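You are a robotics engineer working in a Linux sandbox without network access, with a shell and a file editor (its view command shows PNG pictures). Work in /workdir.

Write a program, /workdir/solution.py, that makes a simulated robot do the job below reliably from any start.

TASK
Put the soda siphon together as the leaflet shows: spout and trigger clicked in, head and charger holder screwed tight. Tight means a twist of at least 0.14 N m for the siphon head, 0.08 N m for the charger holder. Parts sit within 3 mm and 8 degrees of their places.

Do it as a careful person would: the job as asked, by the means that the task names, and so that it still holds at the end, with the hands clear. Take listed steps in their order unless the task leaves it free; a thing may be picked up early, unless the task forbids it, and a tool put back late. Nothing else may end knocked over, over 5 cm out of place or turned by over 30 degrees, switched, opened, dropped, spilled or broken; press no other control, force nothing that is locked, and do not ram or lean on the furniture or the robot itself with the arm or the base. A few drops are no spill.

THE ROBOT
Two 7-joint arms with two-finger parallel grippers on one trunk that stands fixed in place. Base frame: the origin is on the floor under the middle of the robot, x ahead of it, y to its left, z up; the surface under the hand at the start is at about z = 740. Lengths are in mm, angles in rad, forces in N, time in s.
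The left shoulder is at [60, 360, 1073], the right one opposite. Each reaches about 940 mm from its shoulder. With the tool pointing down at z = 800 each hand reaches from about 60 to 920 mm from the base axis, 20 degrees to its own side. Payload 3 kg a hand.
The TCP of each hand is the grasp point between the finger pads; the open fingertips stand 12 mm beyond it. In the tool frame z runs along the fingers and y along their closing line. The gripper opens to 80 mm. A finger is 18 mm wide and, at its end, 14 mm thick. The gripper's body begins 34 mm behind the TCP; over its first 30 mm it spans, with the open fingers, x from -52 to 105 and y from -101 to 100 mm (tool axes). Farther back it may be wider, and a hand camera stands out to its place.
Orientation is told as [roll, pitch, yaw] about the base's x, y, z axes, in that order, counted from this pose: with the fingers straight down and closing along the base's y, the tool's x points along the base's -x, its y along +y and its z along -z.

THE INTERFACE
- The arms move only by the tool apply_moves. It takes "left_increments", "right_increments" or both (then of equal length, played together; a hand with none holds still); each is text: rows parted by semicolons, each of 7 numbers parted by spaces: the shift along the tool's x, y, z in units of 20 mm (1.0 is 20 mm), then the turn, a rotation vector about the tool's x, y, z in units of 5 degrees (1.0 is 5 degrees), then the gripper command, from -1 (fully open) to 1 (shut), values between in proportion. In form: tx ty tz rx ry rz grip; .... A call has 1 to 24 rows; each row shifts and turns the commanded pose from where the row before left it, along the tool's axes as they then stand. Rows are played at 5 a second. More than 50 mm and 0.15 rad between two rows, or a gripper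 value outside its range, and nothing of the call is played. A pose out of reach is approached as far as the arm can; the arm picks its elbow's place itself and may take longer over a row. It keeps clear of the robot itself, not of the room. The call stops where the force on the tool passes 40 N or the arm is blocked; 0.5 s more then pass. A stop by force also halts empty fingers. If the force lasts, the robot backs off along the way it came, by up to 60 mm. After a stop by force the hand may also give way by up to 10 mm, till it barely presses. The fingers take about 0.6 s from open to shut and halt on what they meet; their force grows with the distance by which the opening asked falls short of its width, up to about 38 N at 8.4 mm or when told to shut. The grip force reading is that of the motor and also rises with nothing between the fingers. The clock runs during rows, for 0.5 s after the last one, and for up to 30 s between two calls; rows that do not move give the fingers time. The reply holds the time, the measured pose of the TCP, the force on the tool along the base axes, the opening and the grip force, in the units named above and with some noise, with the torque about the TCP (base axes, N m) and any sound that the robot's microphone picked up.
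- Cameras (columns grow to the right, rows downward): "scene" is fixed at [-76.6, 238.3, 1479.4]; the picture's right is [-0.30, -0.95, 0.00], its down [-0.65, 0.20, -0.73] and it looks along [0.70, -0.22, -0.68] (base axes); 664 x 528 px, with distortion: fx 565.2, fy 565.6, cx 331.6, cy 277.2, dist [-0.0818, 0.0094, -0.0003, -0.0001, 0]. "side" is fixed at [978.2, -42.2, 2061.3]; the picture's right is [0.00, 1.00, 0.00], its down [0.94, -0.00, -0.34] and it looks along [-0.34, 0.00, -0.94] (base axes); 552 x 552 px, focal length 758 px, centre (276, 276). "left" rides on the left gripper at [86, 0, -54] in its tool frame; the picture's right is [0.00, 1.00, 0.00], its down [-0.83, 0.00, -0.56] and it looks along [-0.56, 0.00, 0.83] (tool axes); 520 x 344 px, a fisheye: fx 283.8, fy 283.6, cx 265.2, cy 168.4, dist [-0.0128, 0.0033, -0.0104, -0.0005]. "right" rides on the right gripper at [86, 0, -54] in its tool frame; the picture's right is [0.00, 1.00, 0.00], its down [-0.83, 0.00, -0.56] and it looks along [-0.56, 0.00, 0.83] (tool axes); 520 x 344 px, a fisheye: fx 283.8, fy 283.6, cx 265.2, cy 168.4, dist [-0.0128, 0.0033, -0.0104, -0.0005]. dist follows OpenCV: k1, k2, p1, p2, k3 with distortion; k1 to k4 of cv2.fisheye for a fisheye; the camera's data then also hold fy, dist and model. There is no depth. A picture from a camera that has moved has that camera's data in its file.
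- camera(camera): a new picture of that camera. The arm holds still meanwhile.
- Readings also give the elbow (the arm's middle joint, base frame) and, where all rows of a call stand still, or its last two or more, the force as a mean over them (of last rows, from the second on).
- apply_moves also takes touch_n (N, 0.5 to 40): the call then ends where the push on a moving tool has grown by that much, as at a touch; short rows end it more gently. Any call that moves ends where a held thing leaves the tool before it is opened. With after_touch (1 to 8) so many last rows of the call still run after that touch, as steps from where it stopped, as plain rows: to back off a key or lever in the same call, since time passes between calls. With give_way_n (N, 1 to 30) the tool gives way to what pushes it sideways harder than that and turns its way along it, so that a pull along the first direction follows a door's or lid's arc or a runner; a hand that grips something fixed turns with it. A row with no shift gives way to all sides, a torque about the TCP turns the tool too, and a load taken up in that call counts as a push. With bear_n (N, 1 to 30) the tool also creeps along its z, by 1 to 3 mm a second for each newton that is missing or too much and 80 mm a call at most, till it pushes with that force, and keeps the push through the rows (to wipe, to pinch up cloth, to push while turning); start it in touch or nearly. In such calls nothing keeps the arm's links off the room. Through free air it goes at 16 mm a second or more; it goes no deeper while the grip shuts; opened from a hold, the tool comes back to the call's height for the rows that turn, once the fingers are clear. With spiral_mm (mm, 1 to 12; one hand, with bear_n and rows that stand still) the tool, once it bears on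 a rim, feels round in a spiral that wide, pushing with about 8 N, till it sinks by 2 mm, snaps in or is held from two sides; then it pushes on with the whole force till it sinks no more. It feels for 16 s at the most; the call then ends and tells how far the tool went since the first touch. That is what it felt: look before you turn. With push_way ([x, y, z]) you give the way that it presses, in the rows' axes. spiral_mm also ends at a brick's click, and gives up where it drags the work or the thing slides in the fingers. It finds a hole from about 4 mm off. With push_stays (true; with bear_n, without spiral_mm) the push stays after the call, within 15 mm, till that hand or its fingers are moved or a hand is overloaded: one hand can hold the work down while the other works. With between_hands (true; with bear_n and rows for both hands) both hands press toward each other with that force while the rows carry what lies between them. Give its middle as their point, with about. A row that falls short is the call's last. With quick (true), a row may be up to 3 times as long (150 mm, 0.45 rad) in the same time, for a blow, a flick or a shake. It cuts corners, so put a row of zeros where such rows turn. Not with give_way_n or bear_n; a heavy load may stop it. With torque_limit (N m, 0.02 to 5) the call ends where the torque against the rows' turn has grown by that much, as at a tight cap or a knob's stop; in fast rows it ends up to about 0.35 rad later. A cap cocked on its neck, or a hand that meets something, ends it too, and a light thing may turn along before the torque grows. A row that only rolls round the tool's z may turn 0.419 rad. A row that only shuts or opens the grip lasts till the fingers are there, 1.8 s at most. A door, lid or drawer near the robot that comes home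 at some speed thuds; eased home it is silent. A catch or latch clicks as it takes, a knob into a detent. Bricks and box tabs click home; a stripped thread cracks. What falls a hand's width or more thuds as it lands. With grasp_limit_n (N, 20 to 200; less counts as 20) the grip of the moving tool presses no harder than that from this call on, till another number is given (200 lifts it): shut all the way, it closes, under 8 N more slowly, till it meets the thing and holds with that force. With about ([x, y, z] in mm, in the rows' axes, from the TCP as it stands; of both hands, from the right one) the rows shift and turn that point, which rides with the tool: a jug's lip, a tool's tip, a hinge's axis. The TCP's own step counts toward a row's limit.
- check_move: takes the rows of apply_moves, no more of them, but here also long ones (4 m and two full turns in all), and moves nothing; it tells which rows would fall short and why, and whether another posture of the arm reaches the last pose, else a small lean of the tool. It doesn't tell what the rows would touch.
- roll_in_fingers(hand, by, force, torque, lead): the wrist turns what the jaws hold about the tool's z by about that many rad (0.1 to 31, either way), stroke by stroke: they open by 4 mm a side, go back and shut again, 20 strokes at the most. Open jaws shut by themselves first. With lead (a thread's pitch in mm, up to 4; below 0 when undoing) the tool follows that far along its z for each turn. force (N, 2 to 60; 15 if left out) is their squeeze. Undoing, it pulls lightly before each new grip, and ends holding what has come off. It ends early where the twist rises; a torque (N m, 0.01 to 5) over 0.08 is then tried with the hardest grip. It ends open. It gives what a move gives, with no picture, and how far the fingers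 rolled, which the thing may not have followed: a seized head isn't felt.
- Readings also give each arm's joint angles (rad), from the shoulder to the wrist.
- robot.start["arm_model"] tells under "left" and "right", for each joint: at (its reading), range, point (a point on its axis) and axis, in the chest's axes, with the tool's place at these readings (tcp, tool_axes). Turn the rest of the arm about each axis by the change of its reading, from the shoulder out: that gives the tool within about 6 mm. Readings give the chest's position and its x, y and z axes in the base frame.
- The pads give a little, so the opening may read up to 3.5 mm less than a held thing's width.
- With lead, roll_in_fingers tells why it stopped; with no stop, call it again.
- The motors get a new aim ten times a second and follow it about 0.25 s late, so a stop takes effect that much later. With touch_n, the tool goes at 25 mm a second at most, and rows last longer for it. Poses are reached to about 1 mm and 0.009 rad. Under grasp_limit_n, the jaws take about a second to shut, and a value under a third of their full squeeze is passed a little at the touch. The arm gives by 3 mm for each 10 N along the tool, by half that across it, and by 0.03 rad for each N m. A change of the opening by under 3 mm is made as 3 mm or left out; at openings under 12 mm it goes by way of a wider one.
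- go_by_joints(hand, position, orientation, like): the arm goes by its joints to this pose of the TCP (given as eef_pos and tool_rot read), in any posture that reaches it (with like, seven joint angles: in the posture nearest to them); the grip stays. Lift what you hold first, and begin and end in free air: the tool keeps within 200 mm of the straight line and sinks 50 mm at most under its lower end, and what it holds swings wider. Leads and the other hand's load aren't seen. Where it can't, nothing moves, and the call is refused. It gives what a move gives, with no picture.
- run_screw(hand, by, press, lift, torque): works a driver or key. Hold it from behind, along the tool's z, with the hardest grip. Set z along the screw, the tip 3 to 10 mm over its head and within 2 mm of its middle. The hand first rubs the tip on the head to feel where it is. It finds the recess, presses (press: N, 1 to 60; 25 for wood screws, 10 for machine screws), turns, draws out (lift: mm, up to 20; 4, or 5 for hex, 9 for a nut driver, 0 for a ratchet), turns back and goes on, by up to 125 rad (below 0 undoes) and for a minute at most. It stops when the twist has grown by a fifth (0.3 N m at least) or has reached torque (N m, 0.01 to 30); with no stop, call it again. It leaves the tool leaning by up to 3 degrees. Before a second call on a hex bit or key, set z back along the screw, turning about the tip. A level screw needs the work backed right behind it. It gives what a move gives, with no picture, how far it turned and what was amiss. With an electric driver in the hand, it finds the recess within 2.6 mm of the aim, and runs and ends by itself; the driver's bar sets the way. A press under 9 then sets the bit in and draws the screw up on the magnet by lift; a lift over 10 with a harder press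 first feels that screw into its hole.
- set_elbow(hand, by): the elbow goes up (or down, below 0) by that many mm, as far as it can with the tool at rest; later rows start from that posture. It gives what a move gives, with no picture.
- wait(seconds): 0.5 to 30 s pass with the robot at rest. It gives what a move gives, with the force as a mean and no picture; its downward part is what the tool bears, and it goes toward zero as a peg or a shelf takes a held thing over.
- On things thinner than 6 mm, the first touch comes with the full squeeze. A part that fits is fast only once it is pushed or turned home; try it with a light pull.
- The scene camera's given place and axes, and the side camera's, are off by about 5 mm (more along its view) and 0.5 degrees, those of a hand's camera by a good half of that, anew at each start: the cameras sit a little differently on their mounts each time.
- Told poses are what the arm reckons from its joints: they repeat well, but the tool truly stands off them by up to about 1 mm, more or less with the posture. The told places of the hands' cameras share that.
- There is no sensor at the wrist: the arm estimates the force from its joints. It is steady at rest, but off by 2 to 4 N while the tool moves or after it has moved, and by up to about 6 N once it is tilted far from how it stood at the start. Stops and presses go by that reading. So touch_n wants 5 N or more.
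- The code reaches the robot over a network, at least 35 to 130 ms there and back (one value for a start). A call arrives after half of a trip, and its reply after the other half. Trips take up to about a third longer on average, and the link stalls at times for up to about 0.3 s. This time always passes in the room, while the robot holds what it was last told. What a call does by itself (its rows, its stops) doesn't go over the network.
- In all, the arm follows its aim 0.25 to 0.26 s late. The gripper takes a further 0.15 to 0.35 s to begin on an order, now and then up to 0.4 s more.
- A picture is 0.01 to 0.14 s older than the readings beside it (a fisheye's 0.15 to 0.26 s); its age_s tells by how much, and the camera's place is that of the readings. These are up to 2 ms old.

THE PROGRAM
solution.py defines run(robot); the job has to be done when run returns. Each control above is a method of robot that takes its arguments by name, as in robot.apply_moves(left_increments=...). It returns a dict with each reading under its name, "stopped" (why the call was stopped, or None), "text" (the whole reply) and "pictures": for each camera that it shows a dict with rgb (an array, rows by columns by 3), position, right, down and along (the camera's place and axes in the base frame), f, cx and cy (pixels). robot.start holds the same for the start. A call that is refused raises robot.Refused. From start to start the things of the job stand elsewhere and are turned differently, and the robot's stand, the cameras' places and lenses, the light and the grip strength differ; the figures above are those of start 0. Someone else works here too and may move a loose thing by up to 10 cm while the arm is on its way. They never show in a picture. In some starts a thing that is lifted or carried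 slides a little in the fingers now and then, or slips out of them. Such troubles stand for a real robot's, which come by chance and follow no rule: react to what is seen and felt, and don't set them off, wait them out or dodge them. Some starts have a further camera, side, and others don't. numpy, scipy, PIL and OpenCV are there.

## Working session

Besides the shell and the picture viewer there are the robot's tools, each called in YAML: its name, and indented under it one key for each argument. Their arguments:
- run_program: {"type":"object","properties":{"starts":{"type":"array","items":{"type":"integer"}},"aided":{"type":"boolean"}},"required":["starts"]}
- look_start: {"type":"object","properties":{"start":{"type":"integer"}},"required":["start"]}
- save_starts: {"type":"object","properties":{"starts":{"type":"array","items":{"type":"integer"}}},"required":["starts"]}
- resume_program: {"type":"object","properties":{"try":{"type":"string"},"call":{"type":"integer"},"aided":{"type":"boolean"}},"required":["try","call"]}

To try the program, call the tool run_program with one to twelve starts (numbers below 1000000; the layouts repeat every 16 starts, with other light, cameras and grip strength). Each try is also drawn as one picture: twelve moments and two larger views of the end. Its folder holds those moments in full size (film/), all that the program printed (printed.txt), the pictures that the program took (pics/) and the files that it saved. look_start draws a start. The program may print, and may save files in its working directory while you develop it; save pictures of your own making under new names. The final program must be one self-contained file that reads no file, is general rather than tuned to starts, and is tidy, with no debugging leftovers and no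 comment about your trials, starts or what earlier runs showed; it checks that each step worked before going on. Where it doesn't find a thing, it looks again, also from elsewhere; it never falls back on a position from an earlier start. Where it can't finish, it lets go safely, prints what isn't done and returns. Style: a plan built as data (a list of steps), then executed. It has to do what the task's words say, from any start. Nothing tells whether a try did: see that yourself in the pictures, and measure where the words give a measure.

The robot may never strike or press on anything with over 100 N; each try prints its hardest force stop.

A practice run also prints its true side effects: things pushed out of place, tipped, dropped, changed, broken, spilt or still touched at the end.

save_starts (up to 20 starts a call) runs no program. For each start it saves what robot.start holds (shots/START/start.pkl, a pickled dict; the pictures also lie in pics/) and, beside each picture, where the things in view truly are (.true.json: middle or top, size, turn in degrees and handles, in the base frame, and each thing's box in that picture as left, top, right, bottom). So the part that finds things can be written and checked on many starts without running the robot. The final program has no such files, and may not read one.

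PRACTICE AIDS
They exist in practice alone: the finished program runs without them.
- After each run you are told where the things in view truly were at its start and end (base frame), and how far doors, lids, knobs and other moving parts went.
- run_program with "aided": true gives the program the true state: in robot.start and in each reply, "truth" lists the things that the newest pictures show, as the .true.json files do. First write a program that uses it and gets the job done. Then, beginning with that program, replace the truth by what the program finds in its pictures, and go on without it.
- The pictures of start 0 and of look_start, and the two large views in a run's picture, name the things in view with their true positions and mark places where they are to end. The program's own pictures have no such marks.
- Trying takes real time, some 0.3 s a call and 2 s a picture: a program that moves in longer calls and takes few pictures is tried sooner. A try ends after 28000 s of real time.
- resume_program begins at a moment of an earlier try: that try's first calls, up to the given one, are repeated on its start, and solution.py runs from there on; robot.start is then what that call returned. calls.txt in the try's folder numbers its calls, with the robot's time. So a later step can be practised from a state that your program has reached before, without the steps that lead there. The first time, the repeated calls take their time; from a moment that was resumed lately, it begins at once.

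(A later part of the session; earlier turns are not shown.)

```bash
cd /workdir && cat src/e_vision.py src/g_pilot.py
```

```text
# ---------------------------------------------------------------- pictures

def sample(image, pixels):
    pixels = np.asarray(pixels, np.float32)
    flat = pixels.reshape(-1, 2)
    width = 1024
    padded = np.pad(flat, ((0, -len(flat) % width + width), (0, 0))).reshape(-1, width, 2)
    values = cv2.remap(image, padded, None, cv2.INTER_LINEAR, borderMode=cv2.BORDER_REPLICATE)
    return values.reshape(-1, *image.shape[2:])[:len(flat)].reshape(pixels.shape[:-1] + image.shape[2:])


class View:
    """One picture of a hand's fisheye camera."""

    def __init__(self, picture, hand, tool, opening, mount=CAMERA_MOUNT):
        self.hand, self.tool, self.opening = hand, tool, opening
        self.rgb = picture["rgb"]
        self.focal = np.array([picture["f"], picture.get("fy", picture["f"])])
        self.centre = np.array([picture["cx"], picture["cy"]])
        self.lens = np.r_[np.asarray(picture["dist"])[::-1], 1.0]
        self.frame = tool @ mount

    @property
    def eye(self):
        return self.frame[:3, 3]

    def project(self, points):
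        local = (points - self.eye) @ self.frame[:3, :3]
        angle = np.minimum(np.arctan2(norm(local[..., :2]), local[..., 2]), 1.3)
        return self.centre + self.focal * unit(local[..., :2]) * (angle * np.polyval(self.lens, angle ** 2))[..., None]

    def rays(self, pixels):
        """Directions in the camera's own axes."""
        flat = (pixels - self.centre) / self.focal
        angle = bent = norm(flat)
        for _ in range(8):
            angle = bent / np.polyval(self.lens, angle ** 2)
        return np.concatenate([unit(flat) * np.sin(angle)[..., None], np.cos(angle)[..., None]], -1)

    @cached_property
    def smooth(self):
        return cv2.GaussianBlur(self.rgb.astype(np.float32), (0, 0), 0.6)

    @cached_property
    def free(self):
        """Where the picture shows something other than the hand itself."""
        height, width = self.rgb.shape[:2]
        pixels = np.dstack(np.meshgrid(np.arange(width), np.arange(height)))
        mask = (norm((pixels - self.centre) / self.focal) < 1.02).astype(np.uint8)
        mask[:3] = mask[-3:] = mask[:, :3] = mask[:, -3:] = 0
        for solid in finger_solids(self.opening) + HAND_BODY[:1]:
            corners = carry(self.tool @ solid.frame, lattice(-np.array(solid.half), solid.half, 8))
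            cv2.fillConvexPoly(mask, cv2.convexHull(np.round(self.project(corners)).astype(np.int32)), 0)
        return cv2.erode(mask, np.ones((5, 5), np.uint8)).astype(np.float32)

    def shows(self, points):
        return sample(self.free, self.project(points)) > 0.99

    def outline(self, shape, place, blockers=()):
        """The shape's edges in this picture: points in the shape's frame, pixels, normals, weights."""
        points, along, outer = shape.edges(carry(inverse(place), self.eye))
        world = carry(place, points)
        pixels = self.project(world)
        run = self.project(carry(place, points + 0.1 * along)) - pixels
        scale = norm(run) * 10 * norm(world - self.eye) / self.focal[0]
        seen = (sample(self.free, pixels) > 0.99) & (scale > 0.25)
        for solid in blockers:
            if solid.distance(self.eye) > 10:
                seen &= ~solid.hides(world, self.eye)
        weights = np.minimum(scale, 1) * np.where(outer, 1.0, 0.6)
        return points[seen], pixels[seen], unit(run[seen, ::-1] * [1, -1]), weights[seen]

    def contrast(self, pixels, normals, offsets):
        """How sharply the colour changes across each edge, at offsets along its normal, from 0 to 1."""
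        lines = pixels[:, None] + normals[:, None] * offsets[:, None]
        side = np.stack([normals[:, 1], -normals[:, 0]], 1)[:, None]
        ahead, behind = (sum(sample(self.smooth, lines + 0.7 * way * normals[:, None] + k * side) for k in (-1, 1)) / 2
                         for way in (1, -1))
        return norm(ahead - behind) / (norm(ahead + behind) / 2 + 60)


# ---------------------------------------------------------------- fitting a shape to pictures

@dataclass
class Fit:
    place: np.ndarray
    score: float
    seen: float = 0.0


def nearest_edges(view, pixels, normals, reach):
    """For each edge point, the offset to the best edge close by, and how good that edge is."""
    offsets = np.arange(-np.ceil(2 * reach) - 1, np.ceil(2 * reach) + 1.1, 0.5)
    strength = view.contrast(pixels, normals, offsets)
    before, middle, after = strength[:, :-2], strength[:, 1:-1], strength[:, 2:]
    peaks = offsets[1:-1] + 0.25 * (after - before) / np.maximum(2 * middle - before - after, 1e-9)
    merit = np.where((middle >= before) & (middle > after), middle ** 2 / (middle ** 2 + 0.06 ** 2), 0)
    peaks = np.where(merit > 0, peaks, 0)
    best = (merit * middle ** 0.3 * np.exp(-0.5 * (peaks / reach) ** 2)).argmax(1)
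    rows = np.arange(len(best))
    return peaks[rows, best], merit[rows, best]


def fit(shape, start, views, spread, reach=4.0, blockers=(), pivot=None):
    """Moves a shape until its edges lie on those of the pictures.

    spread says how far it may shift (mm) and turn (degrees), along the base's axes or those of pivot.
    """
    pivot = pose(carry(start, shape.middle)) if pivot is None else pivot
    scale = np.array(spread, float) * np.r_[np.ones(3), np.radians(np.ones(3))]
    rest = inverse(pivot) @ start

    def placed(amounts):
        return pivot @ nudge(amounts * scale) @ rest

    amounts, score, total = np.zeros(6), 0.0, 0.0
    for width in np.r_[np.geomspace(max(reach, 1.0), 1.0, 5), 1.0, 1.0]:
        place = placed(amounts)
        tried = np.array([placed(amounts + 0.01 * axis) for axis in np.eye(6)])
        rows = []
        for view in views:
            points, pixels, normals, weights = view.outline(shape, place, blockers)
            if len(points) > 5:
                moved = view.project(points @ tried[:, :3, :3].transpose(0, 2, 1) + tried[:, None, :3, 3])
                slopes = np.sum((moved - pixels) * normals, -1).T / 0.01
                rows.append((slopes, *nearest_edges(view, pixels, normals, width), weights))
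        if not rows:
            return Fit(start, 0.0)
        slopes, offsets, merit, weights = (np.concatenate(column) for column in zip(*rows))
        total = weights.sum()
        score = float(np.sum(weights * merit * np.exp(-0.5 * offsets ** 2)) / total)
        step = np.zeros(6)
        for _ in range(4):
            trust = weights * merit / (1 + ((offsets - slopes @ step) / (0.8 * width)) ** 2) ** 2 / width ** 2
            step = np.linalg.solve((slopes.T * trust) @ slopes + np.eye(6), (slopes.T * trust) @ offsets - amounts)
        amounts = amounts + step
    return Fit(placed(amounts), score, total * shape.spacing)


# ---------------------------------------------------------------- calibration of the hand cameras

def match_views(views):
    """Pairs of rays that show the same spot: the two views' numbers, the two rays and their accuracy."""
    finder = cv2.SIFT_create(nfeatures=900, contrastThreshold=0.02)
    found = []
    for view in views:
        spots, marks = finder.detectAndCompute(cv2.cvtColor(view.rgb, cv2.COLOR_RGB2GRAY), view.free.astype(np.uint8))
        if len(spots) < 8:
            found.append(None)
            continue
        found.append((view.rays(np.array([spot.pt for spot in spots]) - 0.25),
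                      np.sqrt(marks / marks.sum(1, keepdims=True)), np.array([spot.size for spot in spots])))
    pairs = []
    for i, j in itertools.combinations([k for k, item in enumerate(found) if item], 2):
        base = views[j].eye - views[i].eye
        if not 40 < norm(base) < 450:
            continue
        (rays_i, marks_i, size_i), (rays_j, marks_j, size_j) = found[i], found[j]
        planes = unit(np.cross(base, rays_i @ views[i].frame[:3, :3].T))
        alike = np.where(np.abs(planes @ views[j].frame[:3, :3] @ rays_j.T) < 0.08, marks_i @ marks_j.T, 0)
        best = alike.argmax(1)
        second, first = np.sqrt(np.maximum(2 - 2 * np.sort(alike, 1)[:, -2:], 0)).T
        keep = np.flatnonzero((first < 0.75 * second) & (first < 0.49) & (alike.argmax(0)[best] == np.arange(len(best))))
        accuracy = (0.25 + 0.02 * (size_i[keep] + size_j[best[keep]])) / views[i].focal[0]
        pairs.append((np.full(len(keep), i), np.full(len(keep), j), rays_i[keep], rays_j[best[keep]], accuracy))
    if not pairs:
        raise Trouble("the pictures have nothing in common")
    return [np.concatenate(column) for column in zip(*pairs)]


def calibrate(views):
    """Finds how each camera sits on its hand and how far the two arms' readings disagree.

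    Also gives the spots in space that the pictures agree on.
    """
    first, second, rays_a, rays_b, accuracy = match_views(views)
    side = np.array([HANDS.index(view.hand) for view in views])
    told = np.array([view.tool @ CAMERA_MOUNT for view in views])
    mount_spread = np.array([4, 4, 4, 0.008, 0.008, 0.008])
    view_spread = np.array([0.15, 0.15, 0.15, 0.0003, 0.0003, 0.0003])

    def mounts(values):
        return np.array([nudge(six * mount_spread) for six in values[:12].reshape(2, 6)])

    def sight_lines(values):
        frames, own = told @ mounts(values)[side], values[15:].reshape(-1, 6) * view_spread
        eyes = frames[:, :3, 3] + np.outer(side - 0.5, values[12:15]) + own[:, :3]
        axes = Rotation.from_rotvec(own[:, 3:]).as_matrix() @ frames[:, :3, :3]
        return (eyes[first], np.einsum("nab,nb->na", axes[first], rays_a),
                eyes[second], np.einsum("nab,nb->na", axes[second], rays_b))

    def misses(values):
        eye_a, a, eye_b, b = sight_lines(values)
        base = unit(eye_b - eye_a)
        across_a, across_b = np.cross(base, a), np.cross(base, b)
        return np.sum(across_a * b, 1) / np.hypot(norm(across_a), norm(across_b)) / accuracy

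    values = np.zeros(15 + 6 * len(views))
    for index, width in enumerate((20, 8, 4, 2, 1.5, 1.5, 1.5, 1.5)):
        miss = misses(values)
        if index in (0, 3):
            slopes = np.column_stack([(misses(values + 1e-3 * axis) - miss) / 1e-3 for axis in np.eye(len(values))])
        weighted = slopes.T / (1 + (miss / width) ** 2) ** 2 / 3
        values -= np.linalg.solve(weighted @ slopes + np.eye(len(values)), weighted @ miss + values)
    eye_a, a, eye_b, b = sight_lines(values)
    normal = np.cross(a, b)
    depth = np.sum(np.cross(eye_b - eye_a, b) * normal, 1) / np.maximum(norm(normal) ** 2, 1e-9)
    good = (np.abs(misses(values)) < 2) & (norm(normal) > 0.2) & (depth > 80)
    return (dict(zip(HANDS, CAMERA_MOUNT @ mounts(values))), dict(zip(HANDS, np.outer((-0.5, 0.5), values[12:15]))),
            (eye_a + depth[:, None] * a)[good])


# ---------------------------------------------------------------- what stands where, and ways round it

FAR = 40.0
HEADROOM = 335.0


@dataclass
class Scene:
    table: float
    places: dict = field(default_factory=dict)
    clutter: list = field(default_factory=list)

    def solids(self, without=()):
        return self.clutter + [solid.moved(place) for name, place in self.places.items() if name not in without
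                               for solid in SHAPES[name].hull]


@dataclass
class Load:
    """A part in a hand, and its pose in the tool's frame."""
    name: str
    seat: np.ndarray


@dataclass
class Route:
    """Poses from free air down to a goal, with the posture at the first."""
    hand: str
    poses: np.ndarray
    joints: np.ndarray
    index: int
    merit: float


def gap_to(solids, balls):
    """The room between some solids and each set of balls, up to FAR."""
    flat = balls.reshape(-1, 4)
    gaps = np.full(len(flat), FAR)
    x, y, z, radius = np.ascontiguousarray(flat.T)
    for solid in solids:
        middle, extent = solid.frame[:3, 3], np.abs(solid.frame[:3, :3]) @ solid.half + FAR
        near = np.flatnonzero(z - radius < middle[2] + extent[2])
        near = near[(np.abs(x[near] - middle[0]) - radius[near] < extent[0])
                    & (np.abs(y[near] - middle[1]) - radius[near] < extent[1])]
        gaps[near] = np.minimum(gaps[near], solid.distance(flat[near, :3]) - radius[near])
    return gaps.reshape(len(balls), -1).min(1)


def ball_solids(balls):
    return [Solid(pose(ball[:3]), (ball[3],) * 3, True) for ball in balls]


def raised(frames, height):
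    frames = np.array(frames)
    frames[..., 2, 3] += height
    return frames


class Pilot:
    """Plans and makes the arms' ways through free air."""

    def __init__(self, body, scene):
        self.body, self.scene = body, scene
        self.loads = dict.fromkeys(HANDS)
        self.parked = dict.fromkeys(HANDS, False)

    def held_place(self, hand):
        return self.body.tool(hand) @ self.loads[hand].seat

    def rider(self, opening, load=None):
        """Balls round a hand and its load; those of the body keep some more distance."""
        balls = [HAND_BALLS + [0, 0, 0, 3], finger_balls(opening)]
        if load:
            balls.append(carry_balls([load.seat], SHAPES[load.name].balls)[0])
        return np.vstack(balls)

    def hand_solids(self, hand, tool=None):
        tool = self.body.tool(hand) if tool is None else tool
        return [solid.moved(tool) for solid in HAND_BODY + finger_solids(self.body.opening(hand))]

    def arm_solids(self, hand):
        """A whole arm as it stands."""
        load = self.loads[hand]
        held = [solid.moved(self.held_place(hand)) for solid in SHAPES[load.name].hull] if load else []
        return self.hand_solids(hand) + held + ball_solids(self.body.arms[hand].balls(self.body.joints(hand))[0])

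    def aloft(self, tools, balls):
        """The poses raised until all that rides on them is above everything on the table."""
        lowest = (tools[:, 2, :3] @ balls[:, :3].T - balls[:, 3]).min(1) + tools[:, 2, 3]
        return raised(tools, np.maximum(self.scene.table + HEADROOM - lowest, 0))

    def routes(self, hand, ways, balls, solids, costs=0.0, least=1.0, high_balls=None):
        """The usable ones of some ways (each a few poses), best first; each starts in free air."""
        ways, arm = np.asarray(ways), self.body.arms[hand]
        ways = np.concatenate([self.aloft(ways[:, 0], balls if high_balls is None else high_balls)[:, None], ways], 1)
        costs = np.broadcast_to(costs, len(ways))
        gaps = np.full(len(ways), FAR)
        margins = np.full(len(ways), 1.0)
        joints, ok = arm.solve(ways[:, -1])
        left = np.flatnonzero(ok & (arm.margin(joints) > 0.03))
        for stage in range(ways.shape[1] - 1, -1, -1):
            if len(left) == 0:
                return []
            here, before = ways[left, stage], ways[left, max(stage - 1, 0)]
            joints[left], ok = arm.solve(here, joints[left])
            margins[left] = np.where(ok, np.minimum(margins[left], arm.margin(joints[left])), -1)
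            links = arm.balls(joints[left]) + [0, 0, 0, 8]
            room = np.minimum(gap_to(solids, links), (links[..., 2] - links[..., 3]).min(1) - self.scene.table)
            for share in (0, 0.12, 0.3, 0.6) if stage else (0,):
                riding = carry_balls(here, balls)
                riding[..., :3] += share * (before - here)[:, None, :3, 3]
                room = np.minimum(room, gap_to(solids, riding))
                room[(riding[..., 2] - riding[..., 3]).min(1) < self.scene.table + 0.5] = -1
            gaps[left] = np.minimum(gaps[left], room)
            left = left[(gaps[left] > least) & (margins[left] > 0.03)]
        merit = 2 * np.log(np.clip(gaps, 0.1, 15)) + 2 * np.log(np.clip(margins, 0.01, 0.4)) - costs
        return [Route(hand, ways[k], joints[k], k, merit[k]) for k in sorted(left, key=lambda k: -merit[k])]

    def move(self, hand, targets, step=40.0, **options):
        self.parked[hand] = False
        stopped = self.body.follow(hand, targets, step, **options)
        if stopped:
            raise Trouble(f"the {hand} hand was stopped: {stopped}")

    def rise(self, hand):
        here = self.body.tool(hand)
        high = self.aloft(here[None], self.rider(self.body.opening(hand), self.loads[hand]))[0]
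        if high[2, 3] > here[2, 3] + 5:
            self.move(hand, [high])

    def swing(self, hand, target, joints):
        self.rise(hand)
        self.parked[hand] = False
        stopped = self.body.swing(hand, target, joints)
        if stopped:
            raise Trouble(f"the {hand} arm was stopped: {stopped}")

    def park(self, hand):
        if not self.parked[hand]:
            arm = self.body.arms[hand]
            target = pose(arm.shoulder + [240, np.sign(arm.shoulder[1]) * 160, 180], TOOL_DOWN)
            self.swing(hand, target, arm.solve([target])[0][0])
            self.parked[hand] = True

    def enter(self, route, stages=1):
        """Swings to the route's start and goes down its first stages."""
        self.swing(route.hand, route.poses[0], route.joints)
        self.move(route.hand, route.poses[1:1 + stages])
```

```bash
cd /workdir && cat build.py dev.py s4.py exp.py lib1.py lib2.py lib3.py
```

```text
import glob,sys
def source(extra=(),only=None):
    fs=sorted(glob.glob('/workdir/src/*.py'))
    if only: fs=[f for f in fs if f.split('/')[-1][0] in only]
    return ''.join(open(f).read() for f in list(fs)+list(extra))
if __name__=='__main__':
    open('/workdir/solution.py','w').write(source(sys.argv[1:]))
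import build,pickle,time,sys,glob,json
exec(build.source(only=getattr(sys,'ONLY',None)))
np.set_printoptions(precision=2,suppress=True,linewidth=200)
def mkviews(D):
    off={h:np.mean([d['pic']['position']-(pose(d['tool'][:3,3],axes_zy(d['pic']['along'],d['pic']['down'])@CAMERA_MOUNT[:3,:3].T)@CAMERA_MOUNT)[:3,3] for d in D if d['hand']==h],0) for h in HANDS}
    V=[]
    for d in D:
        p=d['pic']; T=pose(p['position']-off[d['hand']],axes_zy(p['along'],p['down']))@inverse(CAMERA_MOUNT)
        v=View(p,d['hand'],T,d.get('opening',80)); v.tag=d['tag']; v.truth=d.get('truth'); V.append(v)
    return V
def apply_cal(V,mounts,offs):
    for v in V:
        v.tool=pose(offs[v.hand])@v.tool; v.frame=v.tool@mounts[v.hand]; v.__dict__.pop('free',None)
def draw(view,shape,place,half=60,scale=4,blockers=(),centre=None,text=''):
    pts,px,n,w=view.outline(shape,place,blockers)
    c=view.project(carry(place,shape.middle) if centre is None else centre); x0,y0=np.round(c).astype(int)-half
    im=cv2.warpAffine(view.rgb[:,:,::-1],np.array([[scale,0,-(x0-0.5)*scale-0.5],[0,scale,-(y0-0.5)*scale-0.5]],float),(int(2*half*scale),int(2*half*scale)),flags=cv2.INTER_CUBIC)
    for p in px:
        q=(p-[x0-0.5,y0-0.5])*scale-0.5; cv2.circle(im,(int(round(q[0])),int(round(q[1]))),1,(0,255,0),-1)
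    cv2.putText(im,text,(3,13),0,0.45,(0,255,255),1)
    return im
def sheet(ims,out,cols):
    ims=list(ims)
    while len(ims)%cols: ims.append(ims[0]*0)
    cv2.imwrite(out,np.vstack([np.hstack(ims[i:i+cols]) for i in range(0,len(ims),cols)]))
def loadv(f):
    V=[]
    for d in pickle.load(open(f,'rb')):
        v=View(d['pic'],d['hand'],d['tool'],d['opening']); v.frame=d['frame']; v.tag=d['tag']; v.n=d['n']; v.truth=d.get('truth'); v.fits=d.get('fits',[]); V.append(v)
    return V
def drawfits(v,fits,half=100,scale=2.5,centre=None,text=''):
    c=v.project(np.array(centre,float)) if centre is not None else np.array([260,172]); x0,y0=np.round(c).astype(int)-half
    im=cv2.warpAffine(v.rgb[:,:,::-1],np.array([[scale,0,-(x0-0.5)*scale-0.5],[0,scale,-(y0-0.5)*scale-0.5]],float),(int(2*half*scale),int(2*half*scale)),flags=cv2.INTER_CUBIC)
    for k,(n,P) in enumerate(fits):
        for p in v.outline(SHAPES[n],P)[1]:
            q=(p-[x0-0.5,y0-0.5])*scale-0.5; cv2.circle(im,(int(round(q[0])),int(round(q[1]))),1,[(0,255,0),(255,0,255),(0,255,255),(255,255,0)][k%4],-1)
    cv2.putText(im,text,(3,13),0,0.45,(0,255,255),1)
    return im


PL={'bottle':np.array([[1.0, 0.0, 0.0, 413.02013], [0.0, 1.0, 0.0, -41.40752], [0.0, 0.0, 1.0, 739.87044], [0.0, 0.0, 0.0, 1.0]]),'sleeve':np.array([[1.0, 0.0, 0.0, 516.35304], [0.0, 1.0, 0.0, 91.76521], [0.0, 0.0, 1.0, 740.64083], [0.0, 0.0, 0.0, 1.0]]),'seal':np.array([[1.0, 0.0, 0.0, 298.90184], [0.0, 1.0, 0.0, 49.01728], [0.0, 0.0, 1.0, 740.53795], [0.0, 0.0, 0.0, 1.0]]),'tube':np.array([[1.0, 0.0, -0.00205, 609.50078], [0.0, 0.99999, 0.0034, 35.15328], [0.00205, -0.0034, 0.99999, 747.82131], [0.0, 0.0, 0.0, 1.0]]),'charger':np.array([[1.0, 0.0, 0.0, 814.81088], [0.0, 1.0, 0.0, 105.9923], [0.0, 0.0, 1.0, 740.69793], [0.0, 0.0, 0.0, 1.0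]]),'head':np.array([[0.99994, 0.0109, 0.0, 406.09843], [-0.0109, 0.99994, 0.0, 100.54674], [0.0, 0.0, 1.0, 740.50465], [0.0, 0.0, 0.0, 1.0]]),'spout':np.array([[-0.02069, 0.12149, 0.99238, 566.57947], [-0.07162, 0.98986, -0.12267, 116.2318], [-0.99722, -0.07361, -0.01178, 748.42508], [0.0, 0.0, 0.0, 1.0]]),'trigger':np.array([[0.05383, -0.73929, -0.67123, 672.04252], [0.07211, 0.67333, -0.73582, -48.9609], [0.99594, -0.0088, 0.08956, 747.73642], [0.0, 0.0, 0.0, 1.0]]),'holder':np.array([[-0.00314, -0.37407, 0.92739, 217.79574], [-0.00231, 0.9274, 0.37407, 106.14007], [-0.99999, -0.00096, -0.00378, 755.46683], [0.0, 0.0, 0.0, 1.0]]),'block':np.array([[-0.9991, -0.04241, 0.0, 665.98033], [0.04241, -0.9991, 0.0, 78.44486], [0.0, 0.0, 1.0, 740.20986], [0.0, 0.0, 0.0, 1.0]])}
MOUNT={'left':np.array([[-0.000125, -0.82739, -0.561629, 86.71045], [0.999979, 0.003497, -0.005375, -2.124664], [0.006411, -0.561618, 0.827372, -53.603815], [0.0, 0.0, 0.0, 1.0]]),'right':np.array([[0.001443, -0.827641, -0.561256, 87.72223], [0.999978, 0.004831, -0.004554, 0.243559], [0.006481, -0.561237, 0.82763, -54.585338], [0.0, 0.0, 0.0, 1.0]])}
OFF={'left':np.array([0.019, 0.321, 0.01]),'right':np.array([-0.019, -0.321, -0.01])}

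import pickle,time
np.set_printoptions(precision=2,suppress=True,linewidth=200)
class Dev(Body):
    n=0; data=[]; tag=''
    def call(self,control,**a):
        self.n+=1
        r=super().call(control,**a)
        if control=='camera': self.pic=r
        elif control!='wait' or a['seconds']!=0.5:
            hs=[h for h in HANDS if f'{h}_increments' in a or a.get('hand')==h] or HANDS
            opt={k:v for k,v in a.items() if 'incre' not in k and k not in('like','position','orientation','hand')}
            for h in hs:
                print(self.n,round(r['clock']),control[:5],opt or '',h[0],'p',self.tool(h)[:3,3].round(1),'r',np.degrees(r[h+'_tool_rot']).round(1),'F',r[h+'_ft_force'],'M',r[h+'_moment'],'op',r[h+'_opening'],r[h+'_finger_force'],'q7',round(r[h+'_joint angles'][6],2),'STOP' if r['stopped'] else '',(r['stopped'] or '')[:90])
            known=('clock','chest','left_','right_','left joints','right joints','stopped in')
            for line in r['text'].split('\n'):
                if line.strip() and not line.startswith(known): print('     |',line[:300])
        return r
    def look(self,h):
        v=super().look(h); r=self.pic
        self.data.append(dict(hand=h,tag=self.tag,n=self.n,pic=r['pictures'][h],tool=v.tool,frame=v.frame,opening=v.opening,truth=r.get('truth')))
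        v.n=self.n
        for t in r.get('truth') or []:
            if t['name']!='leaflet' and t['centre'][2]>815 and ('bottle' not in t['name'] or t['tilt'] or (t['centre'],t['yaw'])!=getattr(self,'bt',0)) and not ('tube' in t['name'] and t['centre'][2]==839): print('     T',t['name'],t['centre'],t['yaw'],t['tilt'],t['foot_top_z'])
            if 'bottle' in t['name']: self.bt=(t['centre'],t['yaw'])
        return v
def down(p,yaw=0): return pose(p)@turn(Z,yaw)@pose(axes=TOOL_DOWN)
def leaflet_solids(c,yaw):
    F=pose(c)@turn(Z,yaw); a=np.degrees(np.arctan2(265,150))
    return [box((-210,0,-3),(210,305,3),F@shift(0,-96,-133)@turn(X,a)),box((-210,55,-133),(210,97,133),F)]
def setup4(robot):
    b=Dev(robot); b.mounts=MOUNT; b.offsets={'left':OFF['left']-[0.14,-0.9,0.35],'right':OFF['right']-[-0.32,0.14,-0.08]}
    sc=Scene(740.2,dict(PL),leaflet_solids([716,-207,873],-177)+leaflet_solids([500,-441,873],0))
    return b,sc,Pilot(b,sc)
def resume4(robot,asked,**places):
    st=pickle.load(open('/workdir/shots/4/start.pkl','rb'))
    for k in st:
        if k not in robot.start: robot.start[k]=st[k]
    b,sc,p=setup4(robot); b.asked.update(asked)
    b.errors={'left':(np.array([0.14,-0.9,0.35]),np.eye(3)),'right':(np.array([-0.32,0.14,-0.08]),np.eye(3))}
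    sc.places.update(places)
    return b,sc,p

DOWN=pose(axes=TOOL_DOWN)
def round_grips(z,yaws=range(0,360,15)): return [shift(z=z)@turn(Z,a)@DOWN for a in yaws]
def pick(b,sc,p,h,n,grips,op,spread=(3,3,0.3,0,0,0),**o):
    p.park(OTHER[h]); b.tag=n+' pick'
    T=np.array([sc.places[n]@g for g in grips])
    t=time.time(); R=p.routes(h,np.stack([T@shift(z=-65),T],1),p.rider(op),sc.solids([n])); print('routes',len(R),round(time.time()-t,2),R[0].index,R[0].merit)
    r=R[0]; b.asked[h]=80; p.enter(r); v=b.look(h)
    f=fit(SHAPES[n],sc.places[n],[v],spread,5); print('fit',n,round(f.score,2),(f.place-sc.places[n])[:3,3]); 
    T=f.place@grips[r.index]; b.jaws(h,op); p.move(h,[T@shift(z=-15)]); p.move(h,[T],8); b.jaws(h,0,**o); b.rest(h,2)
    seat=inverse(grips[r.index]); p.loads[h]=Load(n,seat); del sc.places[n]
    p.move(h,[raised(T,40)],15); 
def observer(b,sc,p,h,point,tools,blockers):
    o=OTHER[h]; C=[]; cost=[]
    ty=tools[0][:3,1]
    for d in (190,230,280):
        for el in (12,25):
            for az in range(0,360,15):
                s=heading(az)*np.cos(np.radians(el))-Z*np.sin(np.radians(el))
                eye=point-d*s
                if any(k.hides(np.array([point]),eye)[0] for k in blockers): continue
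                C.append(camera_at(eye,point,Z)); cost.append(d/40+3*(1-abs(s@ty)))
    sol=sc.solids()+[Solid(k.frame,tuple(np.add(k.half,15)),k.round) for k in p.arm_solids(h)+[k for T in tools for k in p.hand_solids(h,T)]]
    C=np.array(C); back=C.copy(); back[:,:3,3]+=unit((C[:,:3,3]-point)*[1,1,0])*60
    t=time.time(); R=p.routes(o,np.stack([back,C],1),p.rider(80),sol,np.array(cost)); print('observer',len(R),round(time.time()-t,2),R[0].poses[-1][:3,3],cost[R[0].index])
    p.enter(R[0],2); return R[0]
def bring(b,sc,p,h,goals,gap,target):
    L=p.loads[h]; T=np.array([g@inverse(L.seat) for g in goals])
    R=p.routes(h,np.stack([raised(T,gap),T],1),p.rider(b.opening(h)+10),sc.solids(['bottle','sleeve','seal'] + (['tube','head'] if L.name not in('sleeve','seal') else [])),high_balls=p.rider(40,L)); print('bring',len(R),R[0].index)
    p.enter(R[0]); return R[0]
def align(b,sc,p,h,target,socket,gap,tip=(0,0,0),spin=True,tspread=(1.5,1.5,0.5,0,0,0)):
    L=p.loads[h]; b.tag=L.name+' align'
    for i in range(3):
        vs=[b.look(h),b.look(OTHER[h])]; T=b.tool(h)
        hs=p.hand_solids(h); pl=T@L.seat
        f=fit(SHAPES[L.name],pl,vs,(2,0.5,2,1,4,1),4,hs,pivot=T)
        g=fit(SHAPES[target],sc.places[target],vs,tspread,3,hs+[s.moved(f.place) for s in SHAPES[L.name].core],pivot=sc.places[target])
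        b.data[-1]['fits']=b.data[-2]['fits']=[(L.name,f.place),(target,g.place)]
        d=inverse(T)@f.place@inverse(L.seat)
        print('held',round(f.score,2),round(f.seen),d[:3,3],np.degrees(rotation_between(np.eye(4),d)),'target',round(g.score,2),(g.place-sc.places[target])[:3,3],np.degrees(rotation_between(sc.places[target],g.place)))
        L.seat=inverse(T)@f.place; sc.places[target]=g.place
        goal=g.place@socket
        if spin: goal=pose(goal[:3,3],axes_zy(goal[:3,2],f.place[:3,1]))
        want=raised(goal,gap); e=(want-f.place)[:3,3]; a=np.degrees(rotation_between(f.place,want)); print('err',e,a)
        if norm(a)>1.5: p.move(h,[want@inverse(L.seat)])
        if norm(e[:2])<2 and norm(a)<3: break
        settle(b,p,h,carry(want,tip),tip)
    return goal
def settle(b,p,h,point,tip=(0,0,0),tol=0.3):
    for i in range(5):
        e=point-carry(p.held_place(h),tip); print('   settle',e)
        if norm(e[:2])<tol and abs(e[2])<1: break
        p.move(h,[pose(e)@b.tool(h)])
def sink(b,h,depth,step,**o):
    T=b.tool(h); return b.follow(h,[raised(T,-depth)],step,**o)
def leave(p,r):
    p.move(r.hand,[r.poses[1]]); p.park(r.hand)
def tenon_grips(place,tilts=(0,12,25),depths=(6,5,4,3)):
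    s=-np.sign(place[2,0]); base=pose(axes=np.column_stack([-Z,np.cross(s*X,-Z),s*X])); G=[];C=[]
    for t in tilts:
        for d in depths:
            G.append(shift(s*(d-18*np.sin(np.radians(t))),0,-1)@base@turn(Y,-t)@shift(9,0,-12)); C.append((6-d)*1.0+abs(t-12)*0.1)
    return G,np.array(C)
def meet(b,sc,p,g,grips,H=(470,0,1190)):
    r=OTHER[g]; seat=p.loads[g].seat; side=1 if g=='left' else -1
    P=pose(H)@np.array([pose(axes=R) for R in Rotation.random(3000,random_state=1).as_matrix()])
    best=None
    for gr in grips:
        G=P@inverse(seat); R=P@gr
        k=np.flatnonzero((G[:,1,2]*side<-0.45)&(R[:,1,2]*side>0.45)&(G[:,2,2]<0)&(R[:,2,2]<0))
        Jg,og=b.arms[g].solve(G[k]); Jr,orr=b.arms[r].solve(R[k]@shift(z=-65)); Jr2,o2=b.arms[r].solve(R[k],Jr)
        m=np.where(og&orr&o2,np.minimum(np.minimum(b.arms[g].margin(Jg),b.arms[r].margin(Jr)),b.arms[r].margin(Jr2)),-9)
        m=np.minimum(m,0.5)-0.3*np.abs(G[k,2,2]-R[k,2,2])-0.2*(abs(G[k,0,2])+abs(R[k,0,2]))
        i=m.argmax()
        if best is None or m[i]>best[0]: best=(m[i],G[k[i]],Jg[i],R[k[i]],gr)
    m,G,Jg,R,gr=best; print('meet',m,G[:3,2],R[:3,2],'gap',gap_to(p.hand_solids(g,G),carry_balls([R],np.vstack([HAND_BALLS,finger_balls(26)]))))
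    p.swing(g,G,Jg); far=R@shift(z=-130); p.swing(r,far,b.arms[r].solve([far])[0][0]); p.move(r,[R@shift(z=-60)])
    return gr
def take(b,sc,p,g,gr,op=26):
    r=OTHER[g]; L=p.loads[g]; b.tag=L.name+' meet'; vs=[b.look(g),b.look(r)]; T=b.tool(g)
    f=fit(SHAPES[L.name],T@L.seat,vs,(2,1,2,2,5,2),4,p.hand_solids(g),pivot=T); b.data[-1]['fits']=b.data[-2]['fits']=[(L.name,f.place)]
    d=inverse(T)@f.place@inverse(L.seat); print('held',round(f.score,2),round(f.seen),d[:3,3],np.degrees(rotation_between(np.eye(4),d)))
    R=f.place@gr; b.asked[r]=op; p.move(r,[R@shift(z=-20)],15); p.move(r,[R],8); print('miss',(inverse(R)@b.tool(r))[:3,3])
    seat=inverse(b.tool(r))@f.place; b.jaws(r,0); b.jaws(g,20); p.loads[r]=Load(L.name,inverse(gr)); p.loads[g]=None
    p.move(g,[b.tool(g)@shift(z=-100)],25)
def plug(b,sc,p,g,n,spiral):
    G,C=tenon_grips(sc.places[n]); p.park(OTHER[g]); b.tag=n+' pick'
    T=np.array([sc.places[n]@x for x in G]); R=p.routes(g,np.stack([T@shift(z=-65),T],1),p.rider(18),sc.solids([n]),C); print([(r.index,round(r.merit,1)) for r in R])
    r=R[0]; b.asked[g]=80; p.enter(r); v=b.look(g); f=fit(SHAPES[n],sc.places[n],[v],(3,3,0.3,1,1,3),5); print('fit',n,round(f.score,2),(f.place-sc.places[n])[:3,3])
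    T=f.place@G[r.index]; b.jaws(g,18); p.move(g,[T@shift(z=-15)]); p.move(g,[T],5); print('miss',(inverse(T)@b.tool(g))[:3,3]); b.jaws(g,0); p.loads[g]=Load(n,inverse(G[r.index])); del sc.places[n]; p.move(g,[raised(T,40)],15)
    gr=meet(b,sc,p,g,[shift(z=15)@turn(Z,a)@DOWN for a in (90,-90)]); take(b,sc,p,g,gr); h=OTHER[g]; p.park(g)
    goal=sc.places['head']@SOCKETS[n]; T=goal@inverse(p.loads[h].seat)
    R=p.routes(h,[[raised(T,20),T]],p.rider(24),sc.solids(['head','tube']),high_balls=p.rider(24,p.loads[h])); p.enter(R[0])
    ob=observer(b,sc,p,h,goal[:3,3]+5*Z,R[0].poses[1:],[])
    goal=align(b,sc,p,h,'head',SOCKETS[n],20,spin=False,tspread=(1.5,1.5,0.5,0,0,3))
    settle(b,p,h,goal[:3,3]+14*Z,tol=0.4); b.tag=n+' in'
    st=sink(b,h,15,1.5,touch_n=6); b.look(g); print('depth',(p.held_place(h)-goal)[:3,3])
    if spiral: b.rest(h,3,bear_n=20,spiral_mm=3)
    else:
        for f in (4,8,12,16,22,28): b.rest(h,5,bear_n=f); print('depth',(p.held_place(h)-goal)[:3,3])
    b.look(g); print('depth',(p.held_place(h)-goal)[:3,3])
    b.follow(h,[raised(b.tool(h),12)],1,touch_n=25 if spiral else 30); print('depth',(p.held_place(h)-goal)[:3,3]); b.rest(h,3)
    b.jaws(h,26); p.loads[h]=None; sink(b,h,-50,40); b.jaws(h,80); b.look(g); b.look(h); sc.places[n]=goal; leave(p,ob); p.park(h)
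def tilt_grips(z,tilts,yaws=range(0,360,15)):
    G=[shift(z=z)@turn(Z,a)@DOWN@turn(Y,t) for t in tilts for a in yaws]; return G,np.array([abs(t)/10 for t in tilts for a in yaws])
def pick2(b,sc,p,h,n,grips,cost,op,spread=(3,3,0.3,0,0,0),**o):
    p.park(OTHER[h]); b.tag=n+' pick'
    T=np.array([sc.places[n]@g for g in grips])
    R=p.routes(h,np.stack([T@shift(z=-65),T],1),p.rider(op),sc.solids([n]),cost); print('routes',len(R),R[0].index,R[0].merit)
    r=R[0]; b.asked[h]=80; p.enter(r); v=b.look(h)
    f=fit(SHAPES[n],sc.places[n],[v],spread,5); print('fit',n,round(f.score,2),(f.place-sc.places[n])[:3,3]); b.data[-1]['fits']=[(n,f.place)]
    T=f.place@grips[r.index]; b.jaws(h,op); p.move(h,[T@shift(z=-15)]); p.move(h,[T],8); b.jaws(h,0,**o)
    seat=inverse(grips[r.index]); p.loads[h]=Load(n,seat); del sc.places[n]
    p.move(h,[raised(T,40)],15); 
def bring2(b,sc,p,h,goals,gap,without):
    L=p.loads[h]; T=np.array([g@inverse(L.seat) for g in goals])
    R=p.routes(h,np.stack([raised(T,gap),T],1),p.rider(b.opening(h)+12),sc.solids(without),high_balls=p.rider(40,L)); print('bring',len(R),R[0].index)
    p.enter(R[0]); return R[0]
```

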